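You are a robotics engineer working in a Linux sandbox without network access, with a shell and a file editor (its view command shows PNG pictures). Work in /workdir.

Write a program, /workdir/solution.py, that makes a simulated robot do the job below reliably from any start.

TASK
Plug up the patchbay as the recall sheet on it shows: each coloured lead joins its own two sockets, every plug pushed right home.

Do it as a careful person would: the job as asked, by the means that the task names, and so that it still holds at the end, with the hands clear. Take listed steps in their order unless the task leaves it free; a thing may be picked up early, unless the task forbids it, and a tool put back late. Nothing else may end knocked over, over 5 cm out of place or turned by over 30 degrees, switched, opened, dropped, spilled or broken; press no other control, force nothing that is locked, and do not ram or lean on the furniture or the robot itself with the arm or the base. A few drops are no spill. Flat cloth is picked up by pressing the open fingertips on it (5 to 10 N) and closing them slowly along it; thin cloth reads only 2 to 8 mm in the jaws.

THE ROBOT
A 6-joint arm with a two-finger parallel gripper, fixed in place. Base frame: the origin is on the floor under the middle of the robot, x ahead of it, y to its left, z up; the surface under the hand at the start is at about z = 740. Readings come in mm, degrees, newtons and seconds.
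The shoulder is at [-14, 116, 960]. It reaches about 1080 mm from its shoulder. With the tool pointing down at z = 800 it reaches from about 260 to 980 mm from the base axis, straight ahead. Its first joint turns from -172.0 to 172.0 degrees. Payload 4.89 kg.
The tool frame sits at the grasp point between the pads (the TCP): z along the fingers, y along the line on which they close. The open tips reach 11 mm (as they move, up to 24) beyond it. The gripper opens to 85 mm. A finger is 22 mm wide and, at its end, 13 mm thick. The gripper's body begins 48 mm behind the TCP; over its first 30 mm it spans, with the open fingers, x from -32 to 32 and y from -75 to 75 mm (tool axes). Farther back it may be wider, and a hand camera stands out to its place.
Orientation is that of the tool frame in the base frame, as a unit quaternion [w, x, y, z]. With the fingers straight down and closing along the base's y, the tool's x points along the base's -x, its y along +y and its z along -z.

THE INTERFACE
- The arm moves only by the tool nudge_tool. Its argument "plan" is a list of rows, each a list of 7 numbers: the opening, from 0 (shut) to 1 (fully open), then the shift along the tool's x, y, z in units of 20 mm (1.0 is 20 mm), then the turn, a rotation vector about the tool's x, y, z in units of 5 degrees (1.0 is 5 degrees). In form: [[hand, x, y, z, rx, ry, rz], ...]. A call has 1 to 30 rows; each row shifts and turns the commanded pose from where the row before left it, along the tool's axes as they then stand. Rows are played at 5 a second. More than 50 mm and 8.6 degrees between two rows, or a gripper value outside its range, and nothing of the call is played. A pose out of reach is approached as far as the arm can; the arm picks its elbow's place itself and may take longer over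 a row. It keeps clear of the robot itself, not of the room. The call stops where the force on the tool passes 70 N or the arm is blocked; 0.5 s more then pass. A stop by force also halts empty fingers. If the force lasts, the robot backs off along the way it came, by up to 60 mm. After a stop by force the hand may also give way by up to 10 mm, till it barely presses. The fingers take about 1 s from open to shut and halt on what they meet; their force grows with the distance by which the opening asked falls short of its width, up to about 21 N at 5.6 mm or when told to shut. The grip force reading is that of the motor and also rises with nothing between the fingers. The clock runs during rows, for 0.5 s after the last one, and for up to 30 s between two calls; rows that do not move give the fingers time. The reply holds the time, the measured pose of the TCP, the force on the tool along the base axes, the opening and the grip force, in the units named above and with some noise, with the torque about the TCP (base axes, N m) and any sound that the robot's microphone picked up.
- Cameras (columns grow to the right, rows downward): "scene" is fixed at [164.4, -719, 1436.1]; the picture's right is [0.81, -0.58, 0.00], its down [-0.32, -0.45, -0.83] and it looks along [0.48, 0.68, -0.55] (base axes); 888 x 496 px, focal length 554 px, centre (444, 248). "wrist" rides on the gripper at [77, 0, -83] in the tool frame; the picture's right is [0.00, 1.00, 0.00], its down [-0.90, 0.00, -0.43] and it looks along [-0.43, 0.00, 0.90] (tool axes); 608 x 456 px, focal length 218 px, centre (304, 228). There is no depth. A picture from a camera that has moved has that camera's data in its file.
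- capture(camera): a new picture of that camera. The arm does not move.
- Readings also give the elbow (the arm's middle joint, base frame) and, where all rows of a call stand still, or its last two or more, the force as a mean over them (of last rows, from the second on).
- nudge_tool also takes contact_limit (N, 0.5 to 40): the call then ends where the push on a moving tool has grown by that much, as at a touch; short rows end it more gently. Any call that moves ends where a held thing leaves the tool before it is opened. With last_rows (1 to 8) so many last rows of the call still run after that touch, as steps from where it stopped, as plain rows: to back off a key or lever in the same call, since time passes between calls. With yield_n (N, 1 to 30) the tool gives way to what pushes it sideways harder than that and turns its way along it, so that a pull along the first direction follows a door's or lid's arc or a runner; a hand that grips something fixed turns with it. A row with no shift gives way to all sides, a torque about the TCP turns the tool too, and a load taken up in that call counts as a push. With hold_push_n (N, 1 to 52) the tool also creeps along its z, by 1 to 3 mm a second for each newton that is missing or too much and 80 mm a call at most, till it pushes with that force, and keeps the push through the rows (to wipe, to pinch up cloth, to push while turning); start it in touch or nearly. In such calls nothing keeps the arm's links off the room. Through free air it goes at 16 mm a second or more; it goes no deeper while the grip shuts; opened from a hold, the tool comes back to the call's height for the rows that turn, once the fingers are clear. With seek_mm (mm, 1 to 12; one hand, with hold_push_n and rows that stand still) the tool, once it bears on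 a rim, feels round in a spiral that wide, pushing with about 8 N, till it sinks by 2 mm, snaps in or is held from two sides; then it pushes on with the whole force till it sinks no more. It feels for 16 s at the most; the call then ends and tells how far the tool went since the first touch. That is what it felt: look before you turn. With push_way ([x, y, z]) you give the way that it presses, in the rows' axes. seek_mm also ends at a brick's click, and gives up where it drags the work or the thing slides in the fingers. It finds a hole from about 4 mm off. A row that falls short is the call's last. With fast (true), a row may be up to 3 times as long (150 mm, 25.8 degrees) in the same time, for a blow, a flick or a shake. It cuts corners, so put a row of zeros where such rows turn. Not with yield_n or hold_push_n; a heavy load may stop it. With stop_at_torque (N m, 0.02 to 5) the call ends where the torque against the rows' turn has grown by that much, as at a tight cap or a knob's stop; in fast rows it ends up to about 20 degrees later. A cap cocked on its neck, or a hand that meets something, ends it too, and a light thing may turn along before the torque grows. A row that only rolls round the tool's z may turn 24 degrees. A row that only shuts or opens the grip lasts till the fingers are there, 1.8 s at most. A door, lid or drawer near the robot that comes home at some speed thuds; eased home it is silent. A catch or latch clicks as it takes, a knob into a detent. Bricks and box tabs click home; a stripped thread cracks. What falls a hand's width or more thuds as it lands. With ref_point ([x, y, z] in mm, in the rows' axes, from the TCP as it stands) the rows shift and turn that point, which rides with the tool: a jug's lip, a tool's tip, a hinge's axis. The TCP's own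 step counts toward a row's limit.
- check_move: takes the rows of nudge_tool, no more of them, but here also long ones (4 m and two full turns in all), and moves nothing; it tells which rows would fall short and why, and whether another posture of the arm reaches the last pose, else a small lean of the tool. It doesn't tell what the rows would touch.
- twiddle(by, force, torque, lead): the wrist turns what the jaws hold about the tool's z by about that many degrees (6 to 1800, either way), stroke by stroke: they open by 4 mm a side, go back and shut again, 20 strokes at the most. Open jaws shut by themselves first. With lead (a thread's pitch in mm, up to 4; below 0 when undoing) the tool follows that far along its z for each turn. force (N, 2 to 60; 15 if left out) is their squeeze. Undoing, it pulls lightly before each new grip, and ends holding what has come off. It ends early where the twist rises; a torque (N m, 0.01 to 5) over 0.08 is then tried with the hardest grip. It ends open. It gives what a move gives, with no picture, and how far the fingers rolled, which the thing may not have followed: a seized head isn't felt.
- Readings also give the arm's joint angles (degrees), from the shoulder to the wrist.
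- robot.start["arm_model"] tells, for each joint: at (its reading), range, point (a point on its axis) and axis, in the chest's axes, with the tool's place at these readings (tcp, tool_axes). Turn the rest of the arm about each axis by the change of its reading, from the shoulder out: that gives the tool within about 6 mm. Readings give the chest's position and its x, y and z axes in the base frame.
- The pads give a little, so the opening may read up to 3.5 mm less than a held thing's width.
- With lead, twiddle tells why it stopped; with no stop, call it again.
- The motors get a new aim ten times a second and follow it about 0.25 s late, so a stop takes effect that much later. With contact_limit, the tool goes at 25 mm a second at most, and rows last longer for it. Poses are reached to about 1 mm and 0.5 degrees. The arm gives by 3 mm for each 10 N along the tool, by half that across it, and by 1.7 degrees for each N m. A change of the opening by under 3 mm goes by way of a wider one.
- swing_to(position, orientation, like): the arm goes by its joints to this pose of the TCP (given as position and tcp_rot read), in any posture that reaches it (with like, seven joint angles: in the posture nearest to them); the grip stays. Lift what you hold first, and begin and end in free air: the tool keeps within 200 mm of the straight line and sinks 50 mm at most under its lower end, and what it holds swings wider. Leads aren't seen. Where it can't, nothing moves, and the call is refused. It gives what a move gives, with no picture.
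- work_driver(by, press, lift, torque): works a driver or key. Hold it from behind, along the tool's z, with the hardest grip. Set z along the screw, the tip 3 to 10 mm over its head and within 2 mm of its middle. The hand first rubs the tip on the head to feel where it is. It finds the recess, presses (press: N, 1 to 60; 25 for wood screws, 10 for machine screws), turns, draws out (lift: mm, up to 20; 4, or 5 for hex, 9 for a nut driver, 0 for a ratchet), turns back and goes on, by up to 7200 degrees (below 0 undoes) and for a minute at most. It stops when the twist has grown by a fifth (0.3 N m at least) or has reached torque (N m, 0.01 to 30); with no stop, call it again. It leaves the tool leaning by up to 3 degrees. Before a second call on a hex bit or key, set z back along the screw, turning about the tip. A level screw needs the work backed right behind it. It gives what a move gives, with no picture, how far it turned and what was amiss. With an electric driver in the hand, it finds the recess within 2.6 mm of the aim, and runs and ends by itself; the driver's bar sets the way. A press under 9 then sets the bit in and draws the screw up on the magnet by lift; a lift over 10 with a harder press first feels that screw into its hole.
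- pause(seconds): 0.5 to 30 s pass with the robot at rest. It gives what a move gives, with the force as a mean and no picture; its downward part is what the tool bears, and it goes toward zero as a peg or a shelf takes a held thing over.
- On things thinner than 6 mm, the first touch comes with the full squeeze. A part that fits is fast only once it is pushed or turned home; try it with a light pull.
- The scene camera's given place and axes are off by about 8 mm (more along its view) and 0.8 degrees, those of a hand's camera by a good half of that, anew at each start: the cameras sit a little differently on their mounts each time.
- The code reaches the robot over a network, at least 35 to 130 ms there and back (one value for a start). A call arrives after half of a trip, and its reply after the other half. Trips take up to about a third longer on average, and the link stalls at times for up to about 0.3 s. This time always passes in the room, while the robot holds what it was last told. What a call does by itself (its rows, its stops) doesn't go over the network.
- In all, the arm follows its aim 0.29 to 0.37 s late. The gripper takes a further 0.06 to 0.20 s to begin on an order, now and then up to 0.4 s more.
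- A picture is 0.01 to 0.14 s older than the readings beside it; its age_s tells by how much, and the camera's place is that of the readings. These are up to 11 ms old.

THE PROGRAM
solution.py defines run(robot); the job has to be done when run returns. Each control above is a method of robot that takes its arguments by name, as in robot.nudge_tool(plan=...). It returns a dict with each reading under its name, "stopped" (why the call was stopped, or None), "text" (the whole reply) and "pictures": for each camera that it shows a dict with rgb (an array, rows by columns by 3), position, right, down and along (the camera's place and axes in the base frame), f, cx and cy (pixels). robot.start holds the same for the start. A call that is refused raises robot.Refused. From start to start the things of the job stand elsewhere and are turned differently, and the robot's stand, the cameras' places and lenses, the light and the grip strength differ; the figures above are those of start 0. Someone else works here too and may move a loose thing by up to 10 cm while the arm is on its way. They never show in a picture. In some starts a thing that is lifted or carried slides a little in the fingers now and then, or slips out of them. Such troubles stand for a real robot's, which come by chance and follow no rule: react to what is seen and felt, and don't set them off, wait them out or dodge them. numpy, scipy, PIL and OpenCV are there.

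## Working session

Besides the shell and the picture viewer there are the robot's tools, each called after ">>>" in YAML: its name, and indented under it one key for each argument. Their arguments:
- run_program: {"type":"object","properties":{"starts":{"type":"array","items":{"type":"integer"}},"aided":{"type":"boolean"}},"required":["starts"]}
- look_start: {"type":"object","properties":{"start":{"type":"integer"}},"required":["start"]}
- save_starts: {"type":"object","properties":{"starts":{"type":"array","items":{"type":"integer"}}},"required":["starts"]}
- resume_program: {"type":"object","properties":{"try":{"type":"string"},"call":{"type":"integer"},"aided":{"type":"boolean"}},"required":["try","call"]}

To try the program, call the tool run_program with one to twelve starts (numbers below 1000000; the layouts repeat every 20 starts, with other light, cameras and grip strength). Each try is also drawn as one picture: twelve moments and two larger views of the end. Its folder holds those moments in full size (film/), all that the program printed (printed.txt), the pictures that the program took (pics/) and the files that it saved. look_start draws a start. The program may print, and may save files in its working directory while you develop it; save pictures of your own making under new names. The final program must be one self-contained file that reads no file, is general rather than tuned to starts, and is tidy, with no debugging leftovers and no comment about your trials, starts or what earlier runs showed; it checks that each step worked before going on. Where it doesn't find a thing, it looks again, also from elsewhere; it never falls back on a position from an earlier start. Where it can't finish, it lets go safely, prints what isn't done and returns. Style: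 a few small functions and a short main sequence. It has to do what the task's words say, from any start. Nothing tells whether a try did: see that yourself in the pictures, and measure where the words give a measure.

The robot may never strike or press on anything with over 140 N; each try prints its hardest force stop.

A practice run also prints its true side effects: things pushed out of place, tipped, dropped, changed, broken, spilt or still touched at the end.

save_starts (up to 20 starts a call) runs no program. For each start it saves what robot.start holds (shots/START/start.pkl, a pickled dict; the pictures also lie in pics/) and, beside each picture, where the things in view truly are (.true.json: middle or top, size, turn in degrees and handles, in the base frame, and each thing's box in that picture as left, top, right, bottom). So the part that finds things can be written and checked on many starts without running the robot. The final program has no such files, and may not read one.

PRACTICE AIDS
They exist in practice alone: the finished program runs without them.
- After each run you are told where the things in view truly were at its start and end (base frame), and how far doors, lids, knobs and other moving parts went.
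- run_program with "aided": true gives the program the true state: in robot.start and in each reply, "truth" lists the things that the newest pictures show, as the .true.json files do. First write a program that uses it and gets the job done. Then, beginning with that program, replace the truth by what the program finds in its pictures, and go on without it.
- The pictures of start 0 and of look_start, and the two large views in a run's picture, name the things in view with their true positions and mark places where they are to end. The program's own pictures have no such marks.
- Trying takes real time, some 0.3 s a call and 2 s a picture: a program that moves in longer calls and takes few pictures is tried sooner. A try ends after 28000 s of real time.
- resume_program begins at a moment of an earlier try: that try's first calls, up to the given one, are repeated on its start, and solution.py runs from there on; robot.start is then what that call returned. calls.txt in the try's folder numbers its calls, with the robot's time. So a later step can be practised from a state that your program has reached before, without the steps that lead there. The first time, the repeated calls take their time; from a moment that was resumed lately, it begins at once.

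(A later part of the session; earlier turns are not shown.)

```bash
cd /workdir; python3 -c "
import pickle, json, cv2, numpy as np
d=pickle.load(open('shots/9/start.pkl','rb'))
im=d['pictures']['scene']['rgb'][:,:,::-1]
cv2.imwrite('tmp/a.png',cv2.resize(im[40:420,360:740],None,fx=3.5,fy=3.5,interpolation=cv2.INTER_CUBIC))
for s in range(20):
    t=json.load(open(f'shots/{s}/pics/000_scene.true.json'))
    print(s,[(x['name'].split()[0][0],[int(v) for v in x['centre']],int(x['yaw'])) for x in t['things'] if 'plug' in x['name']])
"
```

```text
0 [('g', [772, 333, 747], -84), ('g', [793, 291, 747], -84), ('r', [719, 221, 747], -86), ('r', [706, 176, 747], -86), ('w', [713, 99, 747], -98), ('w', [723, 53, 747], -98), ('y', [735, 7, 747], -98), ('y', [713, -34, 747], -98), ('b', [706, -96, 747], -101), ('b', [713, -142, 747], -101)]
1 [('g', [664, 288, 747], -82), ('g', [680, 253, 747], -83), ('r', [654, 176, 747], -109), ('r', [640, 139, 747], -103), ('w', [612, 62, 747], -83), ('w', [632, 20, 747], -83), ('y', [638, -43, 747], -95), ('y', [619, -86, 747], -95), ('b', [611, -136, 747], -88), ('b', [628, -179, 747], -88)]
2 [('g', [577, 250, 747], -80), ('g', [601, 209, 747], -80), ('r', [534, 142, 747], -91), ('r', [518, 98, 747], -91), ('w', [505, 59, 747], -90), ('w', [509, 31, 747], -86), ('y', [579, -64, 747], 93), ('y', [551, -109, 749], 64), ('b', [551, -134, 747], -99), ('b', [561, -180, 747], -99)]
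3 [('g', [635, 198, 747], -112), ('g', [634, 151, 747], -112), ('r', [552, 71, 747], -87), ('r', [539, 26, 747], -87), ('w', [582, -37, 747], -100), ('w', [589, -83, 747], -100), ('y', [516, -139, 747], -63), ('y', [513, -175, 747], -58), ('b', [569, -278, 747], 116), ('b', [585, -317, 749], 85)]
4 [('g', [823, 201, 747], -66), ('g', [856, 167, 747], -66), ('r', [749, 95, 747], -70), ('r', [744, 56, 747], -71), ('w', [795, 5, 747], -83), ('w', [816, -37, 747], -83), ('y', [745, -87, 747], -71), ('y', [742, -134, 747], -72), ('b', [762, -182, 747], -91), ('b', [775, -220, 747], -92)]
5 [('g', [757, 173, 747], -57), ('g', [794, 144, 747], -57), ('r', [658, 61, 747], -80), ('r', [650, 14, 747], -80), ('w', [663, -47, 747], -89), ('w', [680, -90, 747], -89), ('y', [685, -154, 747], -81), ('y', [676, -200, 747], -81), ('b', [661, -255, 747], -90), ('b', [677, -299, 747], -90)]
6 [('g', [655, 312, 747], -97), ('g', [666, 267, 747], -97), ('r', [635, 158, 747], -99), ('r', [613, 117, 747], -99), ('w', [549, 51, 747], -80), ('w', [573, 10, 747], -80), ('y', [577, -55, 747], -83), ('y', [566, -101, 747], -83), ('b', [576, -148, 747], -94), ('b', [589, -193, 747], -94)]
7 [('g', [671, 171, 747], -67), ('g', [708, 142, 747], -62), ('r', [693, 79, 747], -96), ('r', [673, 30, 747], -97), ('w', [638, -55, 747], -94), ('w', [650, -100, 747], -94), ('y', [654, -149, 747], -104), ('y', [628, -187, 747], -104), ('b', [644, -243, 747], -110), ('b', [644, -290, 747], -110)]
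8 [('g', [777, 351, 747], -65), ('g', [810, 318, 747], -65), ('r', [733, 201, 747], -70), ('r', [732, 160, 747], -69), ('w', [747, 91, 747], -104), ('w', [759, 57, 747], -101), ('y', [741, 10, 747], -105), ('y', [714, -29, 747], -105), ('b', [714, -79, 747], -86), ('b', [733, -121, 747], -86)]
9 [('g', [540, 289, 747], -97), ('g', [551, 243, 747], -97), ('r', [579, 190, 747], -91), ('r', [562, 147, 747], -91), ('w', [560, 114, 747], -94), ('w', [572, 68, 747], -94), ('y', [538, 3, 747], -111), ('y', [507, -32, 747], -111), ('b', [560, -88, 747], -100), ('b', [568, -134, 747], -100)]
10 [('g', [710, 302, 747], -101), ('g', [717, 256, 747], -101), ('r', [686, 188, 747], -78), ('r', [675, 145, 747], -78), ('w', [619, 99, 747], -93), ('w', [634, 57, 747], -95), ('y', [683, 16, 747], -80), ('y', [674, -30, 747], -80), ('b', [644, -96, 747], -84), ('b', [654, -138, 747], -86)]
11 [('g', [508, 196, 747], -65), ('g', [547, 165, 747], -69), ('r', [570, 80, 747], -92), ('r', [548, 40, 747], -94), ('w', [507, -12, 747], -85), ('w', [527, -54, 747], -85), ('y', [540, -105, 747], -96), ('y', [519, -147, 747], -96), ('b', [544, -190, 747], -97), ('b', [554, -236, 747], -97)]
12 [('g', [539, 337, 747], -117), ('g', [533, 291, 747], -117), ('r', [546, 219, 747], -79), ('r', [539, 182, 747], -78), ('w', [504, 108, 747], -107), ('w', [509, 63, 747], -107), ('y', [549, -8, 747], -91), ('y', [533, -52, 747], -91), ('b', [553, -89, 747], -87), ('b', [571, -132, 747], -87)]
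13 [('g', [702, 387, 747], -129), ('g', [687, 343, 747], -129), ('r', [677, 276, 747], -71), ('r', [676, 229, 747], -71), ('w', [516, 129, 747], -86), ('w', [536, 87, 747], -86), ('y', [530, 40, 747], -95), ('y', [511, -3, 747], -95), ('b', [555, -52, 747], -91), ('b', [571, -96, 747], -91)]
14 [('g', [583, 330, 747], -90), ('g', [599, 286, 747], -90), ('r', [723, 344, 747], -110), ('r', [693, 308, 747], -110), ('w', [578, 182, 747], -91), ('w', [594, 138, 747], -91), ('y', [610, 73, 747], -81), ('y', [600, 45, 747], -78), ('b', [586, -36, 747], -104), ('b', [599, -69, 747], -100)]
15 [('g', [623, 155, 747], -97), ('g', [634, 110, 747], -97), ('r', [609, 46, 747], -106), ('r', [581, 8, 747], -106), ('w', [627, -60, 747], -77), ('w', [636, -93, 747], -75), ('y', [671, -140, 747], -93), ('y', [655, -185, 747], -92), ('b', [607, -253, 747], -79), ('b', [631, -293, 747], -79)]
16 [('g', [615, 242, 747], -114), ('g', [612, 195, 747], -114), ('r', [456, 52, 747], -81), ('r', [442, -16, 747], -89), ('w', [569, 49, 747], -99), ('w', [572, 6, 747], -95), ('y', [589, -98, 747], -115), ('y', [556, -131, 747], -115), ('b', [543, -181, 747], -86), ('b', [562, -224, 747], -86)]
17 [('g', [595, 144, 747], -115), ('g', [591, 96, 747], -117), ('r', [710, 94, 747], -107), ('r', [682, 56, 747], -107), ('w', [623, -38, 747], -104), ('w', [629, -84, 747], -104), ('y', [663, -154, 747], -113), ('y', [631, -189, 747], -113), ('b', [573, -243, 747], -86), ('b', [592, -286, 747], -86)]
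18 [('g', [682, 297, 747], -123), ('g', [672, 252, 747], -123), ('r', [667, 172, 747], -90), ('r', [650, 128, 747], -90), ('w', [643, 49, 747], -77), ('w', [664, 24, 747], -76), ('y', [629, -35, 747], -98), ('y', [611, -75, 747], -97), ('b', [611, -130, 747], -106), ('b', [615, -177, 747], -106)]
19 [('g', [688, 311, 747], -85), ('g', [713, 268, 747], -82), ('r', [659, 212, 747], -121), ('r', [620, 172, 747], -121), ('w', [582, 145, 749], 96), ('w', [593, 113, 747], 73), ('y', [675, 3, 747], -109), ('y', [642, -31, 747], -114), ('b', [654, -100, 747], -83), ('b', [675, -142, 747], -83)]
```

View /workdir/tmp/a.png

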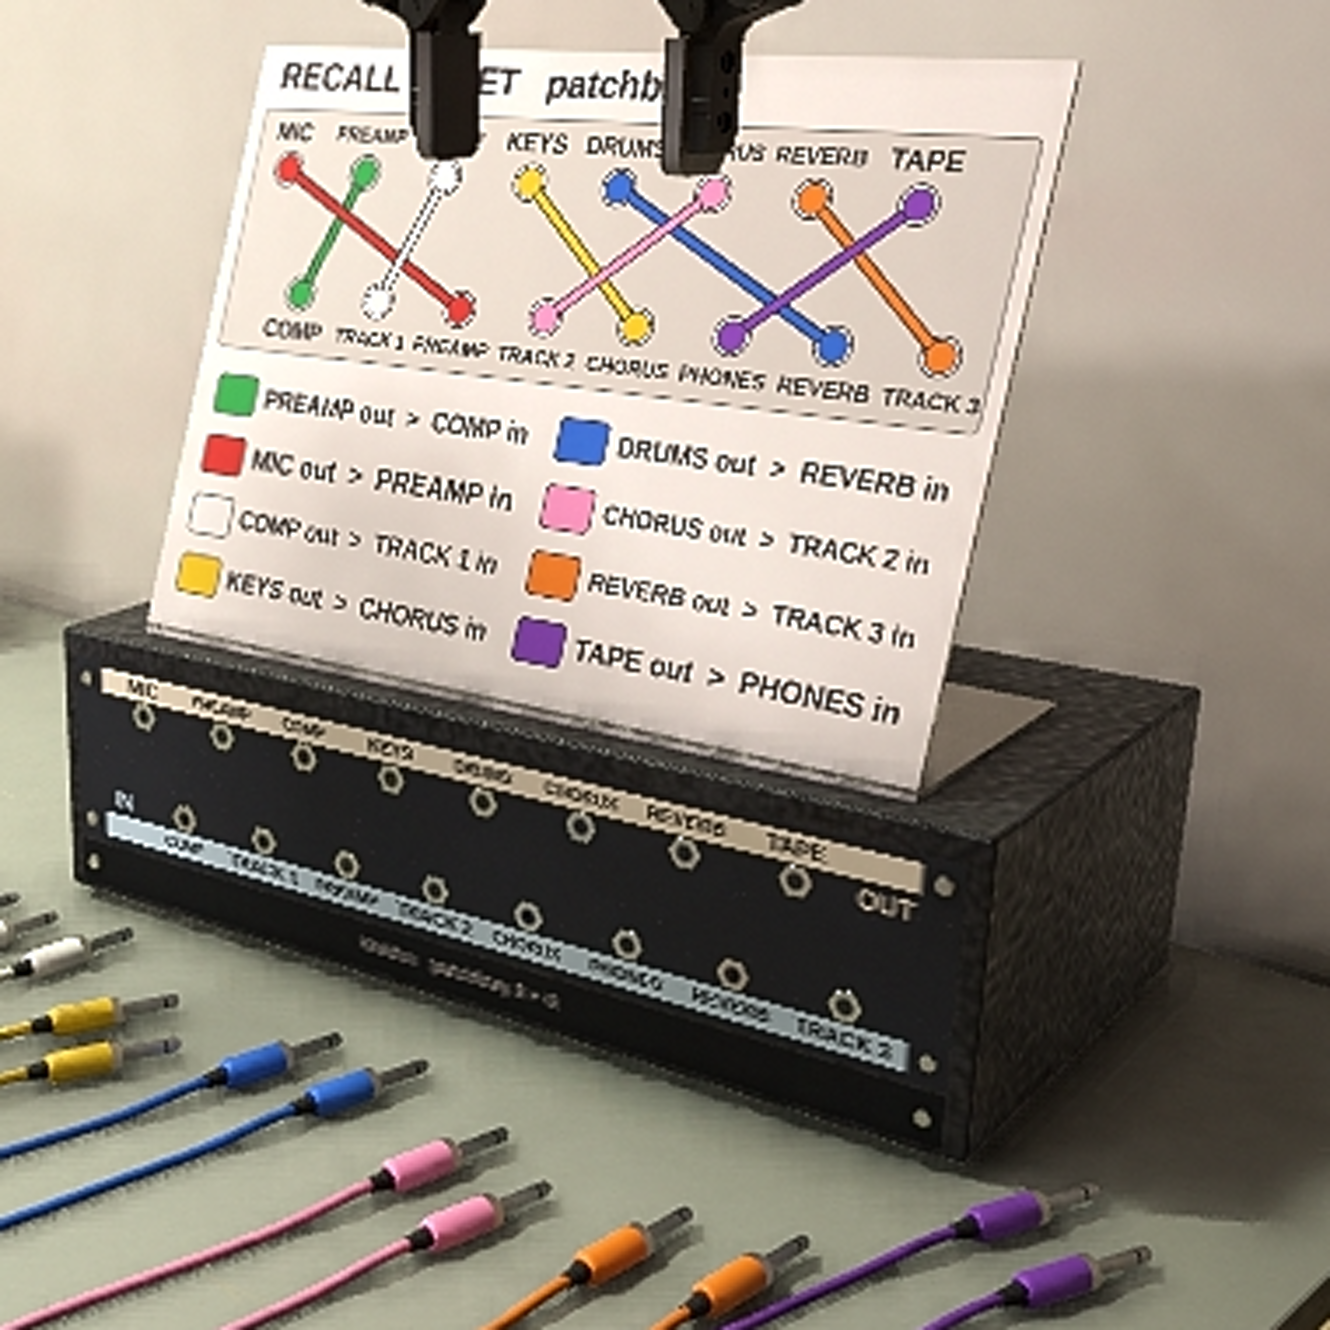

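```bash
cd /workdir; cat > tmp/geo.py <<'E'
import pickle, numpy as np
def ray(p,u,v):
    return p['along']+p['right']*(u-p['cx'])/p['f']+p['down']*(v-p['cy'])/p['f']
def onz(p,u,v,z):
    r=ray(p,u,v); return p['position']+r*(z-p['position'][2])/r[2]
if __name__=='__main__':
    p=pickle.load(open('shots/0/start.pkl','rb'))['pictures']['scene']
    print(onz(p,594,330,740),onz(p,433,218,740),onz(p,676,270,740))
    p=pickle.load(open('shots/9/start.pkl','rb'))['pictures']['scene']
    print(onz(p,360+965/3.5,40+1160/3.5,740),onz(p,360+76/3.5,40+880/3.5,740))
E
python3 tmp/geo.py
cat > base.py <<'E'
import numpy as np, cv2, pickle, time
from scipy.spatial.transform import Rotation as Rot

def quat_mat(q):
    return Rot.from_quat([q[1], q[2], q[3], q[0]]).as_matrix()

def tool_rot(yaw, tilt):
    down = np.diag([-1.0, 1.0, -1.0])
    return Rot.from_euler('z', yaw, degrees=True).as_matrix() @ Rot.from_euler('y', -tilt, degrees=True).as_matrix() @ down

class Arm:
    def __init__(s, robot):
        s.robot = robot; s.hand = 1.0
        s.take(robot.start); s.sync()
    def take(s, r):
        s.r = r; s.p = np.array(r['position'], float); s.R = quat_mat(r['tcp_rot']); s.F = np.array(r['ft_force'])
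        return r
    def sync(s):
        s.cp, s.cR = s.p.copy(), s.R.copy()
    def rows(s, p, R, hand, step=40, turn=7):
        rv = Rot.from_matrix(s.cR.T @ R).as_rotvec(degrees=True)
        n = int(max(1, np.ceil(np.linalg.norm(p - s.cp) / step), np.ceil(np.linalg.norm(rv) / turn)))
        d = (p - s.cp) / n; dR = Rot.from_rotvec(rv / n, degrees=True).as_matrix()
        out = []
        for i in range(n):
            out.append([hand, *(s.cR.T @ d / 20), *(rv / n / 5)])
            s.cR = s.cR @ dR
        s.cp = np.array(p, float)
        return [[float(v) for v in r] for r in out]
    def move(s, p, R=None, hand=None, step=40, turn=7, still=0, **kw):
        if hand is not None: s.hand = hand
        rows = s.rows(np.array(p, float), s.cR if R is None else R, s.hand, step, turn) + [[s.hand, 0, 0, 0, 0, 0, 0]] * still
        for i in range(0, len(rows), 30):
            t0=time.time()
            r = s.take(s.robot.nudge_tool(plan=rows[i:i + 30], **kw))
            if r['stopped']: 
                s.sync(); break
        print('move', np.round(p,1), '->', s.p, 'F', s.F, 'w', r['grip_width'], r['gripper_force'], r['stopped'], 't', r['t'], 'real %.1f'%(time.time()-t0), list(r['pictures']))
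        return r
    def snap(s, name, cam='wrist'):
        t0=time.time()
        r = s.robot.capture(camera=cam)
        pickle.dump({k: r[k] for k in r}, open(name + '.pkl', 'wb'))
        print('snap', name, 'real %.1f'%(time.time()-t0))
        return r['pictures'][cam]
E
cat > main.py <<'E'
def run(robot):
    a = Arm(robot)
    print(robot.start.get('truth'))
    r=a.move([600, -60, 1000], tool_rot(0, 0))
    print(r['text']); print(r.keys())
    a.snap('v0')
    a.move([680, -60, 900], tool_rot(0, 45), still=2)
    a.snap('v1')
    a.move([720, -60, 960], tool_rot(0, 70), still=2)
    a.snap('v2')
    a.move([740, -60, 830], tool_rot(0, 30), hand=0.2, still=2)
    a.snap('v3')
    a.snap('s3','scene')
    a.move([740, 40, 830], tool_rot(0, 30), hand=0.2, still=2)
    r=a.robot.capture(camera='wrist'); print(r['text']); print(r['truth'])
    a.snap('v4')
    a.move([700, -140, 830], tool_rot(0, 30), hand=0.5, still=2)
    a.snap('v5')
E
cat base.py main.py > solution.py
```

```text
[ 837.11361517 -252.48903728  740.        ] [824.41264954 256.12668588 740.        ] [1124.26323665 -224.54300551  740.        ]
[ 716.76427999 -355.44058952  740.        ] [651.22595498 147.63281596 740.        ]
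```

>>> run_program:
  starts: [0]
  aided: true

```text
start 0: the program ran to its end; ended at 18 s after 14 calls; force stops 0; side effects: none; picture: runs/003_start0/film.png
truly, at the start (base frame, mm): green patch lead middle [644.0, 296.0, 743.0]; green jack plug middle [772.0, 333.0, 747.0], turned -84.0 degrees; green jack plug middle [793.0, 291.0, 747.0], turned -84.0 degrees; red patch lead middle [574.0, 190.0, 743.0]; red jack plug middle [719.0, 221.0, 747.0], turned -86.0 degrees; red jack plug middle [706.0, 176.0, 747.0], turned -86.0 degrees; white patch lead middle [580.0, 95.0, 743.0]; white jack plug middle [713.0, 99.0, 747.0], turned -98.0 degrees; white jack plug middle [723.0, 53.0, 747.0], turned -98.0 degrees; yellow patch lead middle [587.0, 7.0, 743.0]; yellow jack plug middle [735.0, 7.0, 747.0], turned -98.0 degrees; yellow jack plug middle [713.0, -34.0, 747.0], turned -98.0 degrees; blue patch lead middle [573.0, -94.0, 743.0]; blue jack plug middle [706.0, -96.0, 747.0], turned -101.0 degrees; blue jack plug middle [713.0, -142.0, 747.0], turned -101.0 degrees; pink patch lead middle [593.0, -206.0, 743.0]
truly, at the end (base frame, mm): red patch lead middle [574.0, 190.0, 743.0]; white patch lead middle [580.0, 95.0, 743.0]; white jack plug middle [713.0, 99.0, 747.0], turned -98.0 degrees; white jack plug middle [723.0, 53.0, 747.0], turned -98.0 degrees; yellow patch lead middle [587.0, 7.0, 743.0]; yellow jack plug middle [735.0, 7.0, 747.0], turned -98.0 degrees; yellow jack plug middle [713.0, -34.0, 747.0], turned -98.0 degrees; blue patch lead middle [573.0, -94.0, 743.0]; blue jack plug middle [706.0, -96.0, 747.0], turned -101.0 degrees; blue jack plug middle [713.0, -142.0, 747.0], turned -101.0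 degrees; pink patch lead middle [593.0, -206.0, 743.0]; pink jack plug middle [741.0, -197.0, 747.0], turned -95.0 degrees; pink jack plug middle [722.0, -240.0, 747.0], turned -95.0 degrees; orange patch lead middle [598.0, -306.0, 743.0]; orange jack plug middle [729.0, -286.0, 747.0], turned -91.0 degrees; orange jack plug middle [744.0, -330.0, 747.0], turned -91.0 degrees
e': 'green jack plug', 'centre': [793.0, 291.0, 747.0], 'size': [14.0, 14.0, 74.0], 'yaw': -84.0, 'tilt': 90, 'foot_top_z': [740.0, 754.0]}, {'name': 'red patch lead', 'centre': [574.0, 190.0, 743.0], 'corners': [[484.0, 198.0, 743.0], [487.0, 166.0, 743.0], [671.0, 174.0, 747.0], [684.0, 219.0, 747.0]], 'top_z': 747.0}, {'name': 'red jack plug', 'centre': [719.0, 221.0, 747.0], 'size': [14.0, 14.0, 74.0], 'yaw': -86.0, 'tilt': 90, 'foot_top_z': [740.0, 754.0]}, {'name': 'red jack plug', 'centre': [706.0, 176.0, 747.0], 'size': [14.0, 14.0, 74.0], 'yaw': -86.0, 'tilt': 90, 'foot_top_z': [740.0, 754.0]}, {'name': 'white patch lead', 'centre': [580.0, 95.0, 743.0], 'corners': [[490.0, 93.0, 743.0], [688.0, 58.0, 747.0], [679.0, 104.0, 747.0], [496.0, 125.0, 743.0]], 'top_z': 747.0}, {'name': 'white jack plug', 'centre': [713.0, 99.0, 747.0], 'size': [14.0, 14.0, 74.0], 'yaw': -98.0, 'tilt': 90, 'foot_top_z': [740.0, 754.0]}, {'name': 'white jack plug', 'centre': [723.0, 53.0, 747.0], 'size': [14.0, 14.0, 74.0], 'yaw': -98.0, 'tilt': 90, 'foot_top_z': [740.0, 754.0]}, {'name': 'yellow patch lead', 'centre': [587.0, 7.0, 743.0], 'corners': [[497.0, 2.0, 743.0], [679.0, -29.0, 747.0], [701.0, 12.0, 747.0], [501.0, 34.0, 743.0]], 'top_z': 747.0}, {'name': 'yellow jack plug', 'centre': [735.0, 7.0, 747.0], 'size': [14.0, 14.0, 74.0], 'yaw': -98.0, 'tilt': 90, 'foot_top_z': [740.0, 754.0]}, {'name': 'yellow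 jack plug', 'centre': [713.0, -34.0, 747.0], 'size': [14.0, 14.0, 74.0], 'yaw': -98.0, 'tilt': 90, 'foot_top_z': [740.0, 754.0]}, {'name': 'blue patch lead', 'centre': [573.0, -94.0, 743.0], 'corners': [[483.0, -91.0, 743.0], [679.0, -136.0, 747.0], [672.0, -89.0, 747.0], [490.0, -60.0, 743.0]], 'top_z': 747.0}, {'name': 'blue jack plug', 'centre': [706.0, -96.0, 747.0], 'size': [14.0, 14.0, 74.0], 'yaw': -101.0, 'tilt': 90, 'foot_top_z': [740.0, 754.0]}, {'name': 'blue jack plug', 'centre': [713.0, -142.0, 747.0], 'size': [14.0, 14.0, 74.0], 'yaw': -101.0, 'tilt': 90, 'foot_top_z': [740.0, 754.0]}, {'name': 'pink patch lead', 'centre': [593.0, -206.0, 743.0], 'corners': [[504.0, -217.0, 743.0], [687.0, -237.0, 747.0], [706.0, -195.0, 747.0], [505.0, -184.0, 743.0]], 'top_z': 747.0}, {'name': 'pink jack plug', 'centre': [741.0, -197.0, 747.0], 'size': [14.0, 14.0, 74.0], 'yaw': -95.0, 'tilt': 90, 'foot_top_z': [740.0, 754.0]}]
snap v4 real 1.0
move [ 700 -140  830] -> [ 699.1 -141.   830.7] F [ 0.3 -0.2 -1.2] w 43.0 0.1 None t 17.4 real 1.3 []
snap v5 real 1.1
```

```bash
cd /workdir; ls -R runs/003_start0 | head -60; cut -c1-400 runs/003_start0/printed.txt; cat runs/003_start0/calls.txt | cut -c1-200
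```

```text
runs/003_start0:
calls.txt
film
film.png
pics
printed.txt
s3.pkl
solution.py
v0.pkl
v1.pkl
v2.pkl
v3.pkl
v4.pkl
v5.pkl

runs/003_start0/film:
00_0s.png
01_0s.png
02_8s.png
03_8s.png
04_8s.png
05_8s.png
06_13s.png
07_13s.png
08_13s.png
09_13s.png
10_18s.png
11_18s.png

runs/003_start0/pics:
000_scene.json
000_scene.png
000_wrist.json
000_wrist.png
002_wrist.json
002_wrist.png
005_wrist.json
005_wrist.png
007_wrist.json
007_wrist.png
009_wrist.json
009_wrist.png
010_scene.json
010_scene.png
012_wrist.json
012_wrist.png
013_wrist.json
013_wrist.png
015_wrist.json
015_wrist.png
[{'name': 'green patch lead', 'centre': [644.0, 296.0, 743.0], 'corners': [[555.0, 304.0, 743.0], [557.0, 272.0, 743.0], [758.0, 287.0, 747.0], [737.0, 329.0, 747.0]], 'top_z': 747.0}, {'name': 'green jack plug', 'centre': [772.0, 333.0, 747.0], 'size': [14.0, 14.0, 74.0], 'yaw': -84.0, 'tilt': 90, 'foot_top_z': [740.0, 754.0]}, {'name': 'green jack plug', 'centre': [793.0, 291.0, 747.0], 'size': 
move [ 600  -60 1000] -> [ 603.   -61.2 1000.5] F [-1.   0.4 -1.1] w 85.2 0.1 None t 4.4 real 2.3 []
t: 4.4
position: [603.0, -61.2, 1000.5]
tcp_rot: [0.0, 0.0, 1.0, 0.0]
ft_force: [-1.0, 0.4, -1.1]
ft_torque: [0.02, 0.01, 0.0]
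grip_width: 85.2
gripper_force: 0.1
joint angles: [-20.6, 8.5, 0.0, 102.1, 110.6, 90.0, -20.6]
elbow: [119.5, -16.2, 1381.1]
joints allow a turn about the tool's z of: [190.0, -150.0]
chest position: [-0.0, 0.1, 960.1]
chest axes: [[1.0, 0.0, 0.0], [0.0, 1.0, 0.0], [0.0, 0.0, 1.0]]
dict_keys(['stopped', 'text', 't', 'position', 'tcp_rot', 'ft_force', 'ft_torque', 'grip_width', 'gripper_force', 'joint angles', 'elbow', "joints allow a turn about the tool's z of", 'chest position', 'chest axes', 'truth', 'pictures'])
snap v0 real 1.2
move [680 -60 900] -> [680.5 -60.7 899.7] F [-0.2  0.7 -0.4] w 85.2 0.0 None t 8.1 real 1.6 []
snap v1 real 1.6
move [720 -60 960] -> [719.4 -60.  961.6] F [0.4 0.4 0.2] w 85.2 0.1 None t 10.2 real 1.0 []
snap v2 real 0.9
move [740 -60 830] -> [741.4 -60.1 830.7] F [0.1 0.4 0.2] w 16.8 0.1 None t 12.8 real 1.3 []
snap v3 real 1.1
snap s3 real 1.2
move [740  40 830] -> [740.5  40.4 830.9] F [-0.3  0.7 -0.4] w 16.8 0.1 None t 14.9 real 1.2 []
taken
[{'name': 'green patch lead', 'centre': [644.0, 296.0, 743.0], 'corners': [[555.0, 304.0, 743.0], [557.0, 272.0, 743.0], [758.0, 287.0, 747.0], [737.0, 329.0, 747.0]], 'top_z': 747.0}, {'name': 'green jack plug', 'centre': [793.0, 291.0, 747.0], 'size': [14.0, 14.0, 74.0], 'yaw': -84.0, 'tilt': 90, 'foot_top_z': [740.0, 754.0]}, {'name': 'red patch lead', 'centre': [574.0, 190.0, 743.0], 'corners'
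snap v4 real 1.0
move [ 700 -140  830] -> [ 699.1 -141.   830.7] F [ 0.3 -0.2 -1.2] w 43.0 0.1 None t 17.4 real 1.3 []
snap v5 real 1.1
1 4.4 s nudge_tool
2 4.5 s capture
3 8.1 s nudge_tool
4 8.2 s capture
5 10.2 s nudge_tool
6 10.4 s capture
7 12.8 s nudge_tool
8 12.9 s capture
9 13.1 s capture
10 14.9 s nudge_tool
11 15.1 s capture
12 15.2 s capture
13 17.4 s nudge_tool
14 17.6 s capture
```

```bash
cd /workdir; cat > mont.py <<'E'
import sys, cv2, numpy as np, pickle
# mont.py out cols scale files...
out, cols, sc = sys.argv[1], int(sys.argv[2]), float(sys.argv[3])
ims=[]
for f in sys.argv[4:]:
    im=cv2.imread(f)
    im=cv2.resize(im,None,fx=sc,fy=sc,interpolation=cv2.INTER_CUBIC if sc>1 else cv2.INTER_AREA)
    cv2.putText(im,f.split('/')[-1][:-4],(5,18),0,0.6,(0,255,255),2)
    ims.append(im)
H=max(i.shape[0] for i in ims); W=max(i.shape[1] for i in ims)
ims=[np.pad(i,((0,H-i.shape[0]),(0,W-i.shape[1]),(0,0))) for i in ims]
while len(ims)%cols: ims.append(ims[0]*0)
cv2.imwrite(out,np.vstack([np.hstack(ims[i:i+cols]) for i in range(0,len(ims),cols)]))
E
P=runs/003_start0/pics; python3 mont.py tmp/a.png 2 1.5 $P/005_wrist.png $P/007_wrist.png $P/009_wrist.png $P/015_wrist.png
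```

```text
(no output)
```

View /workdir/tmp/a.png

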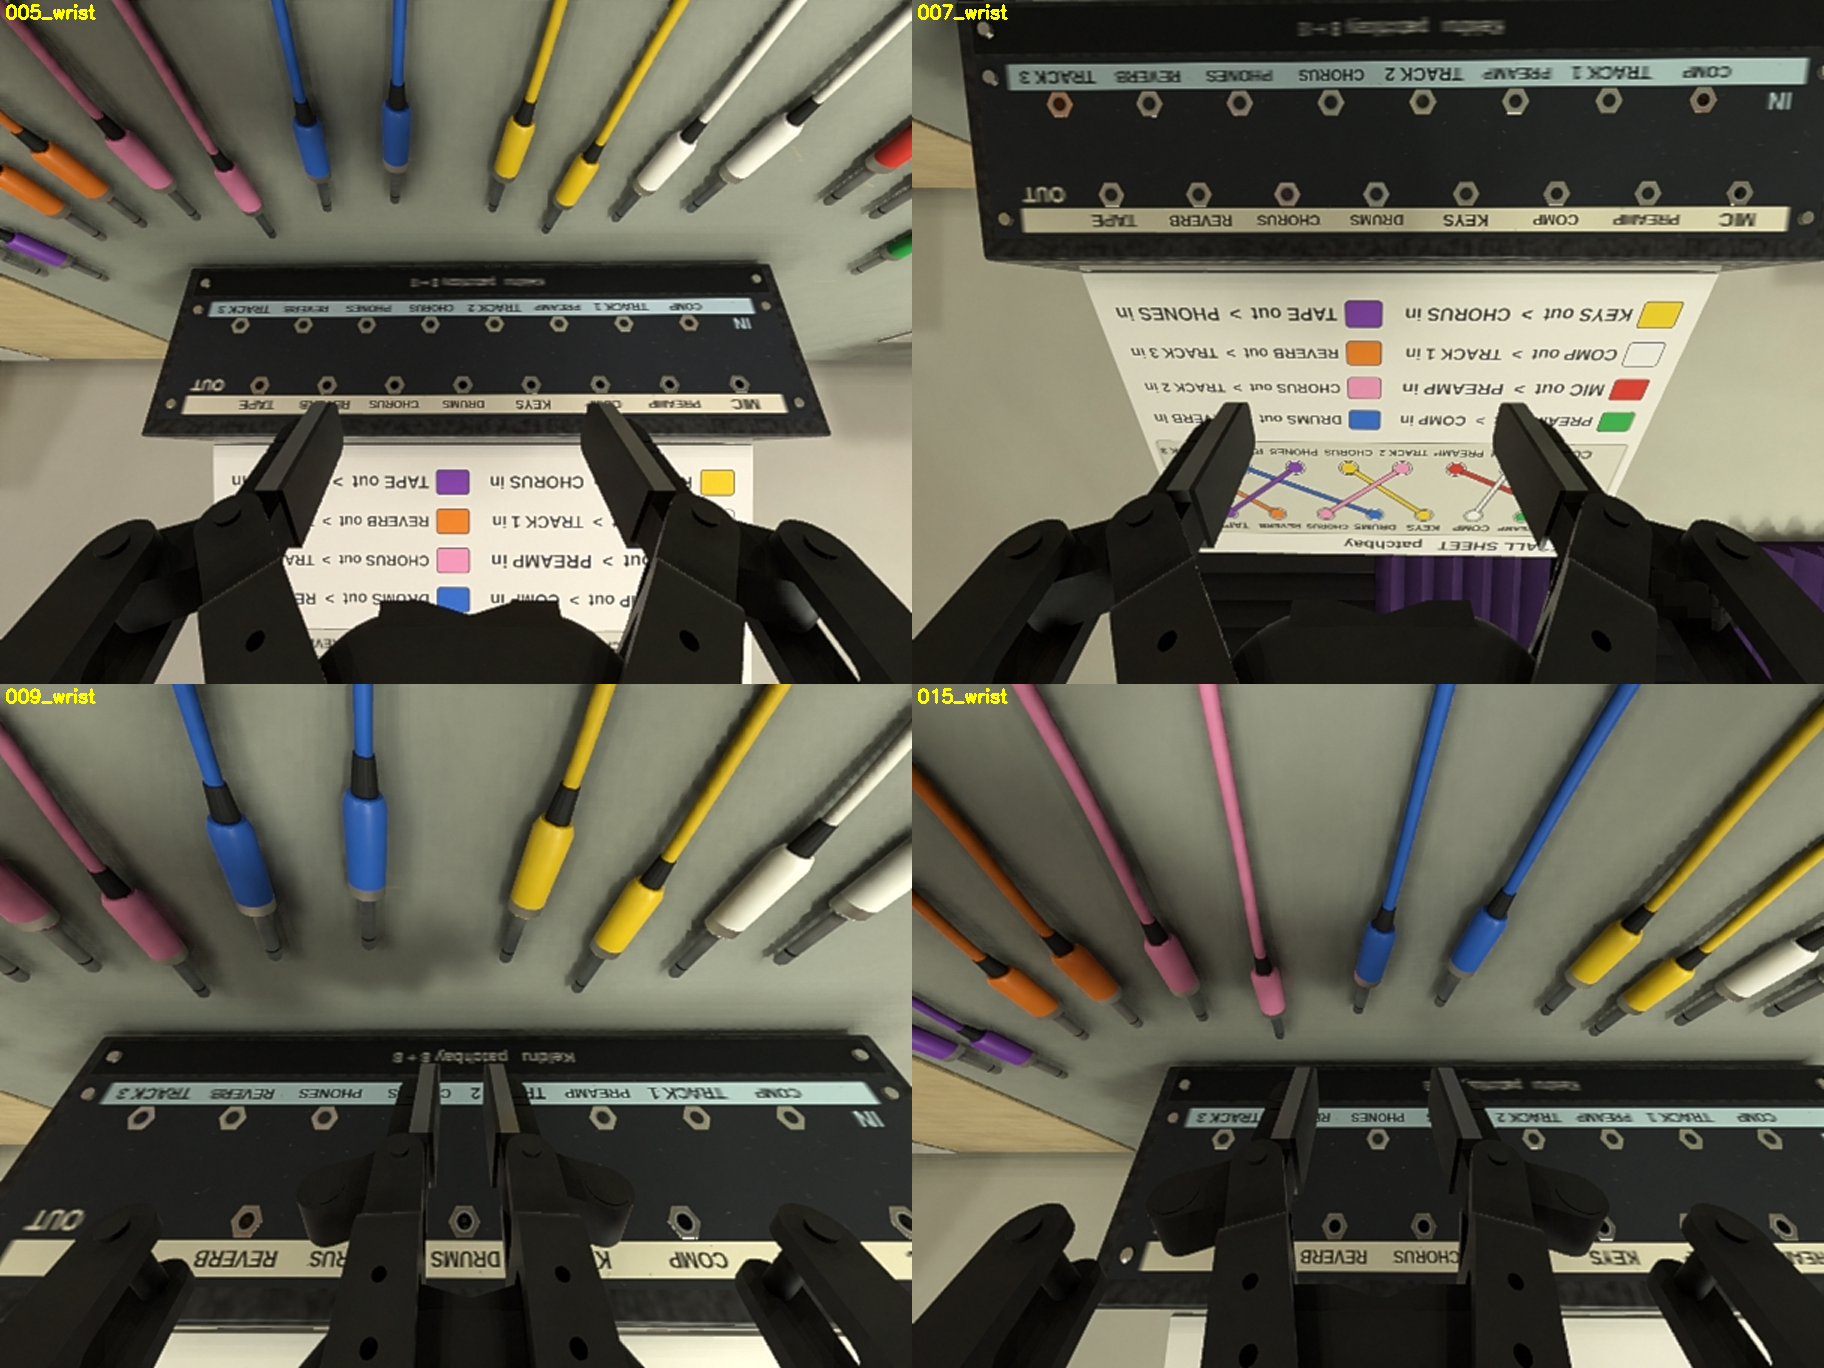

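```bash
cd /workdir; cat > tmp/tri.py <<'E'
import pickle, numpy as np, cv2, sys
sys.path.insert(0,'.')
from base import *
from scipy.optimize import least_squares
V={k:pickle.load(open(f'runs/003_start0/{k}.pkl','rb')) for k in ['v0','v1','v2','v3','v4','v5']}
for k,r in V.items():
    p=r['pictures']['wrist']; R=quat_mat(r['tcp_rot']); 
    print(k,R.T@(p['position']-r['position']),R.T@p['along'],R.T@p['right'])
def holes(im):
    g=cv2.cvtColor(im,cv2.COLOR_RGB2GRAY)
    g=cv2.resize(g,None,fx=4,fy=4,interpolation=cv2.INTER_CUBIC)
    m=(g>55).astype(np.uint8)
    cs,h=cv2.findContours(m,cv2.RETR_CCOMP,cv2.CHAIN_APPROX_NONE)
    out=[]
    for c,hh in zip(cs,h[0]):
        if hh[3]<0 and hh[2]>=0 and 600<cv2.contourArea(c)<9000:
            M=cv2.moments(cv2.convexHull(c)); out.append(((M['m10']/M['m00']+.5)/4,(M['m01']/M['m00']+.5)/4))
    return np.array(out)
def proj(p,X):
    d=X-p['position']; z=d@p['along']
    return np.stack([p['cx']+p['f']*(d@p['right'])/z,p['cy']+p['f']*(d@p['down'])/z],-1)
def socks(q):
    x,y,z,yaw,pitch,dz=q
    u=np.array([-np.sin(yaw),np.cos(yaw),0])
    return np.array([[x,y,z+dz*(1-r)]-u*pitch*(i+.5*r-3.75) for r in (0,1) for i in range(8)])
H={k:holes(r['pictures']['wrist']['rgb']) for k,r in V.items()}
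print({k:len(h) for k,h in H.items()})
q=np.array([835,0,790,0.03,52,50.])
k1={'v1':[(739,383),(260,385),(689,323),(240,325)],'v2':[(1740-912,193),(1111-912,194),(1703-912,100),(1059-912,103)]}
q=least_squares(lambda q:np.concatenate([(proj(V[k]['pictures']['wrist'],socks(q)[[0,7,8,15]])-np.array(v)/1.5).ravel() for k,v in k1.items()]),q).x
print(q)
def cam(k,c):
    p=dict(V[k]['pictures']['wrist']); A=np.array([p['right'],p['down'],p['along']]).T
    p['position']=p['position']+A@c[:3]; A=A@Rot.from_rotvec(c[3:6],degrees=True).as_matrix()
    p['right'],p['down'],p['along']=A.T; return p
M={}
for k in V:
    if len(H[k])==0: continue
    pr=proj(V[k]['pictures']['wrist'],socks(q)); D=np.linalg.norm(pr[:,None]-H[k][None],axis=2)
    M[k]=[(i,D[i].argmin()) for i in range(16) if D[i].min()<7]
def res(x):
    return np.concatenate([(proj(cam(k,x[6:]),socks(x[:6])[[i for i,j in m]])-H[k][[j for i,j in m]]).ravel() for k,m in M.items() if m]+[x[6:9]/4*.2,x[9:]/.5*.2])
s=least_squares(res,np.r_[q,np.zeros(6)],loss='soft_l1',f_scale=.3); print(s.x.round(3),np.std(s.fun),{k:len(m) for k,m in M.items()})
print(np.sqrt(np.diag(np.linalg.inv(s.jac.T@s.jac)))*.2)
x=s.x
# rectified panel
p=cam('v2',x[6:]); u=np.array([-np.sin(x[3]),np.cos(x[3]),0])
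a,b=np.meshgrid(np.arange(-260,260,1/3),np.arange(890,735,-1/3))
X=np.array([x[0],x[1],0])-a[...,None]*u+b[...,None]*np.array([0,0,1.])
uv=(proj(p,X)-.5).astype(np.float32)
top=cv2.remap(p['rgb'][:,:,::-1],uv[...,0],uv[...,1],cv2.INTER_CUBIC)
p=cam('v3',x[6:])
a,b=np.meshgrid(np.arange(640,790,1/6),np.arange(-10,-140,-1/6))
X=np.stack([a,b,0*a+747],-1); uv=(proj(p,X)-.5).astype(np.float32)
bot=cv2.remap(p['rgb'][:,:,::-1],uv[...,0],uv[...,1],cv2.INTER_CUBIC)
bot=np.pad(bot,((0,0),(0,top.shape[1]-bot.shape[1]),(0,0)))
cv2.imwrite('tmp/a.png',np.vstack([top,bot]))
E
python3 tmp/tri.py
```

```text
Traceback (most recent call last):
  File "/workdir/tmp/tri.py", line 7, in <module>
    p=r['pictures']['wrist']; R=quat_mat(r['tcp_rot']);
                                         ~^^^^^^^^^^^
KeyError: 'tcp_rot'
```

View /workdir/tmp/a.png

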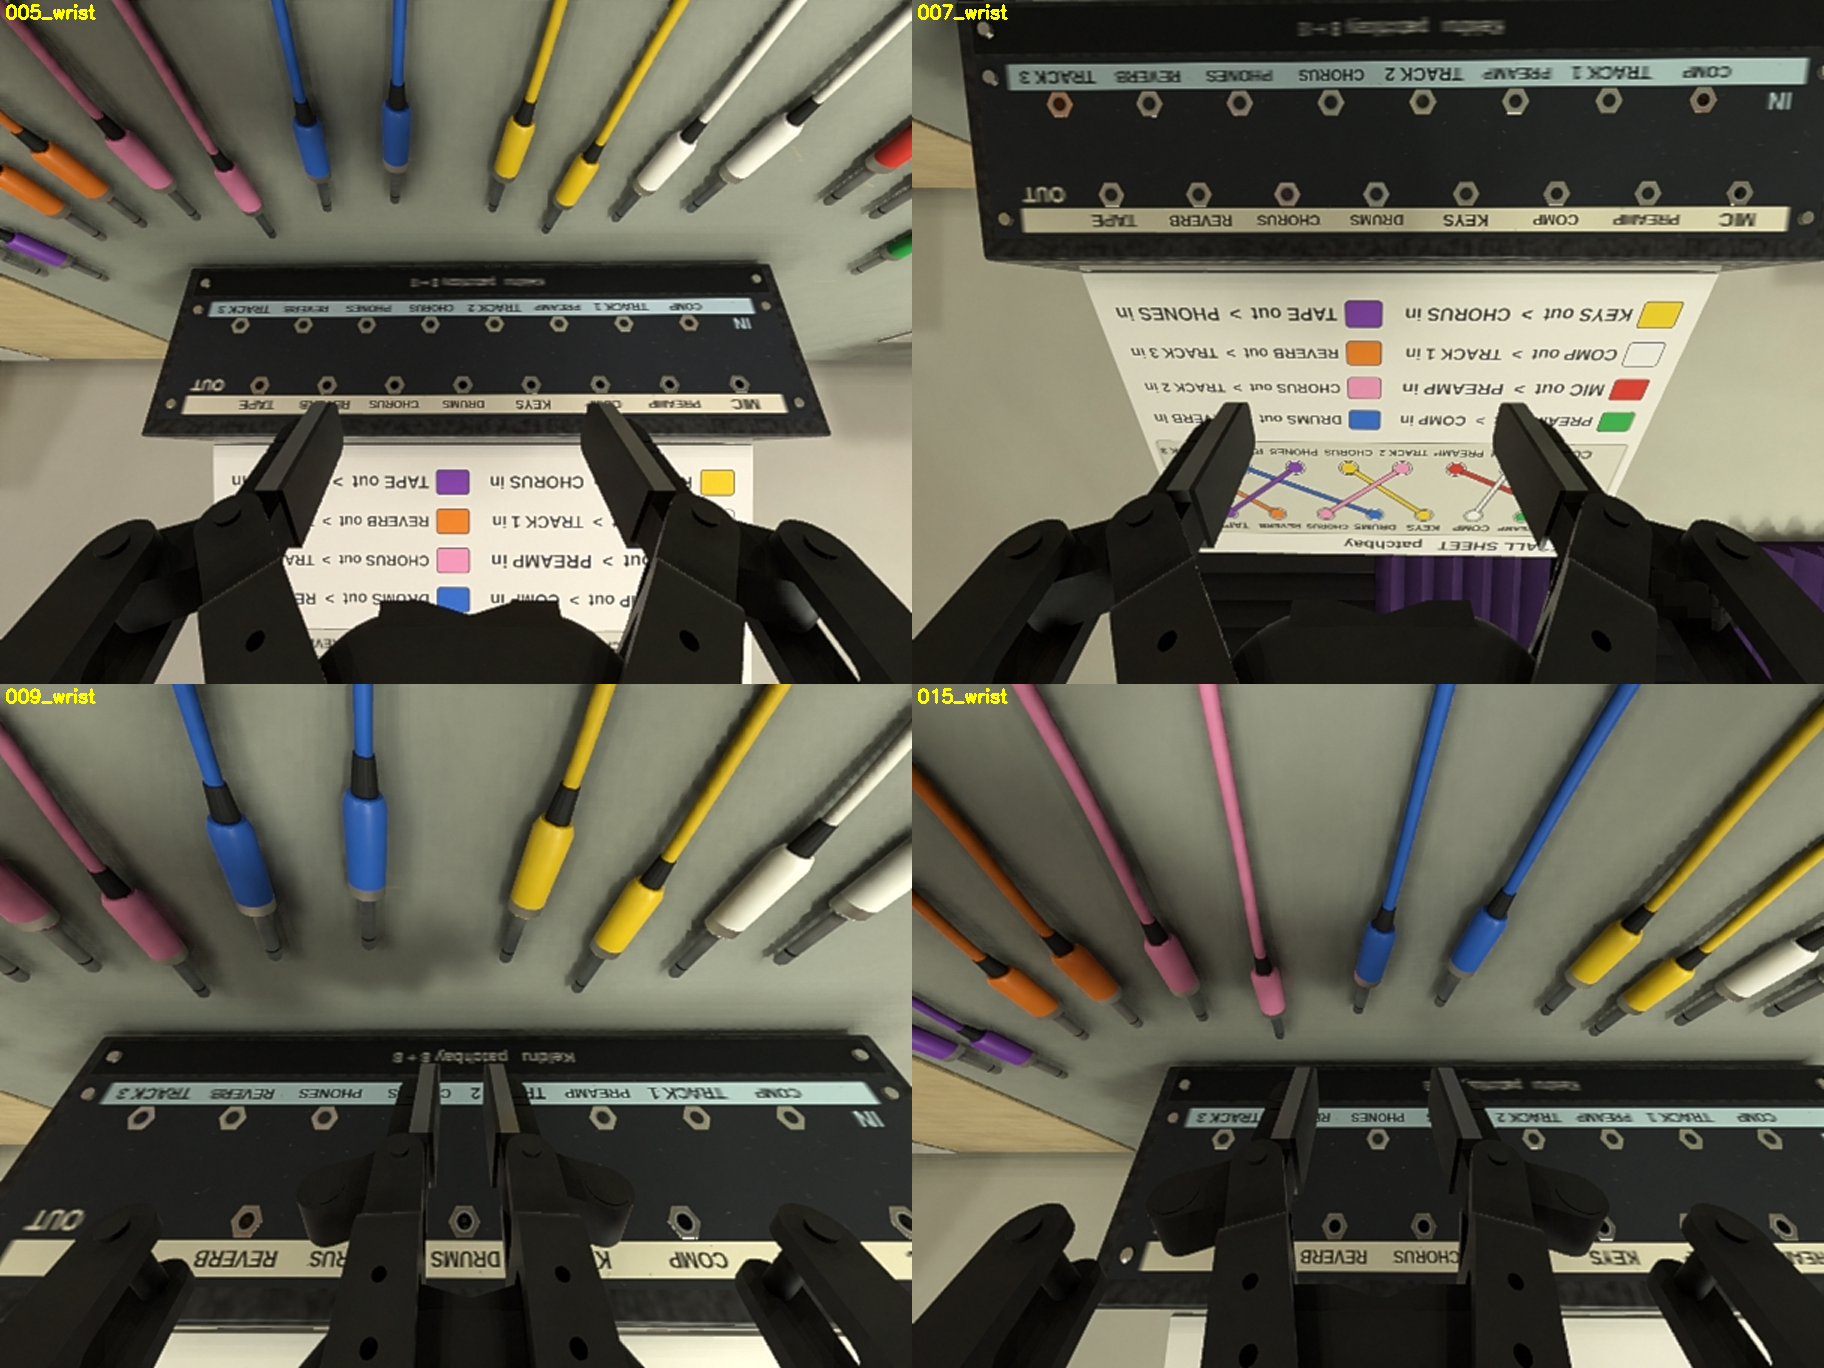

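```bash
cd /workdir; python3 - <<'E'
s=open('tmp/tri.py').read()
s=s.replace("""    p=r['pictures']['wrist']; R=quat_mat(r['tcp_rot']); 
    print(k,R.T@(p['position']-r['position']),R.T@p['along'],R.T@p['right'])""","""    p=r['pictures']['wrist']; print(k,list(r),p['position'],p['along'],p['age_s'])""")
open('tmp/tri.py','w').write(s)
E
python3 tmp/tri.py
python3 - <<'E'
import pickle,sys
sys.path.insert(0,'/workdir')
from base import *
np.set_printoptions(precision=4,suppress=True)
for s in range(8):
    r=pickle.load(open(f'/workdir/shots/{s}/start.pkl','rb')); p=r['pictures']['wrist']; R=quat_mat(r['tcp_rot'])
    print(R.T@(p['position']-r['position']),R.T@p['along'],R.T@p['right'])
E
```

```text
v0 ['stopped', 'text', 'taken', 'truth', 'pictures'] [ 526.1  -60.9 1083.6] [ 0.4315  0.0017 -0.9021] 0.042
v1 ['stopped', 'text', 'taken', 'truth', 'pictures'] [567.4 -60.1 904.1] [ 9.425e-01 -2.000e-04 -3.342e-01] 0.039
v2 ['stopped', 'text', 'taken', 'truth', 'pictures'] [615.2 -59.6 917.6] [ 9.952e-01 -1.000e-04  9.820e-02] 0.023
v3 ['stopped', 'text', 'taken', 'truth', 'pictures'] [633.  -60.  863.8] [ 0.8263  0.0042 -0.5633] 0.021
v4 ['stopped', 'text', 'taken', 'truth', 'pictures'] [632.4  40.3 864. ] [ 0.8265  0.0041 -0.5628] 0.042
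v5 ['stopped', 'text', 'taken', 'truth', 'pictures'] [ 590.9 -140.9  863.7] [ 0.8266  0.0042 -0.5629] 0.04
{'v0': 0, 'v1': 3, 'v2': 13, 'v3': 10, 'v4': 10, 'v5': 9}
[ 8.09637093e+02 -4.07222789e+01  8.02457721e+02  5.96397344e-03
  5.12897636e+01  4.92038277e+01]
[ 8.16896e+02 -4.15440e+01  8.02600e+02  1.60000e-02  5.19870e+01
  4.99470e+01  8.40000e-02  3.20000e-01  3.53200e+00 -3.64000e-01
  5.60000e-02 -1.32000e-01] 0.09817700960015899 {'v1': 0, 'v2': 7, 'v3': 5, 'v4': 6, 'v5': 5}
[3.16736724e-01 4.00227290e+00 6.06004185e-01 9.87161187e-04
 3.16019983e-02 8.76781636e-02 4.00014924e+00 3.65908953e-01
 1.60947862e-01 1.08245786e-01 3.32229948e-02 2.15007465e-02]
[ 76.8   0.3 -82.8] [-0.4316  0.0017  0.9021] [ 0.0018  1.     -0.001 ]
[ 76.5  -0.2 -83.1] [-0.4315  0.0007  0.9022] [0.0023 1.     0.0004]
[ 76.8994   0.2878 -83.0006] [-0.4303  0.0007  0.9027] [-0.0008  1.     -0.0012]
[ 76.8   0.5 -83. ] [-0.4302  0.0006  0.9028] [ 0.0009  1.     -0.0002]
[ 76.5998   0.1532 -83.2   ] [-0.4317 -0.0002  0.9021] [-0.0006  1.     -0.0001]
[ 76.5   0.2 -82.8] [-0.4309  0.0002  0.9024] [0.0014 1.     0.0004]
[ 77.3  -0.3 -82.8] [-0.4307 -0.0009  0.9025] [0.    1.    0.001]
[ 76.9  -0.6 -83. ] [-0.4301 -0.0015  0.9029] [0.0003 1.     0.0019]
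```

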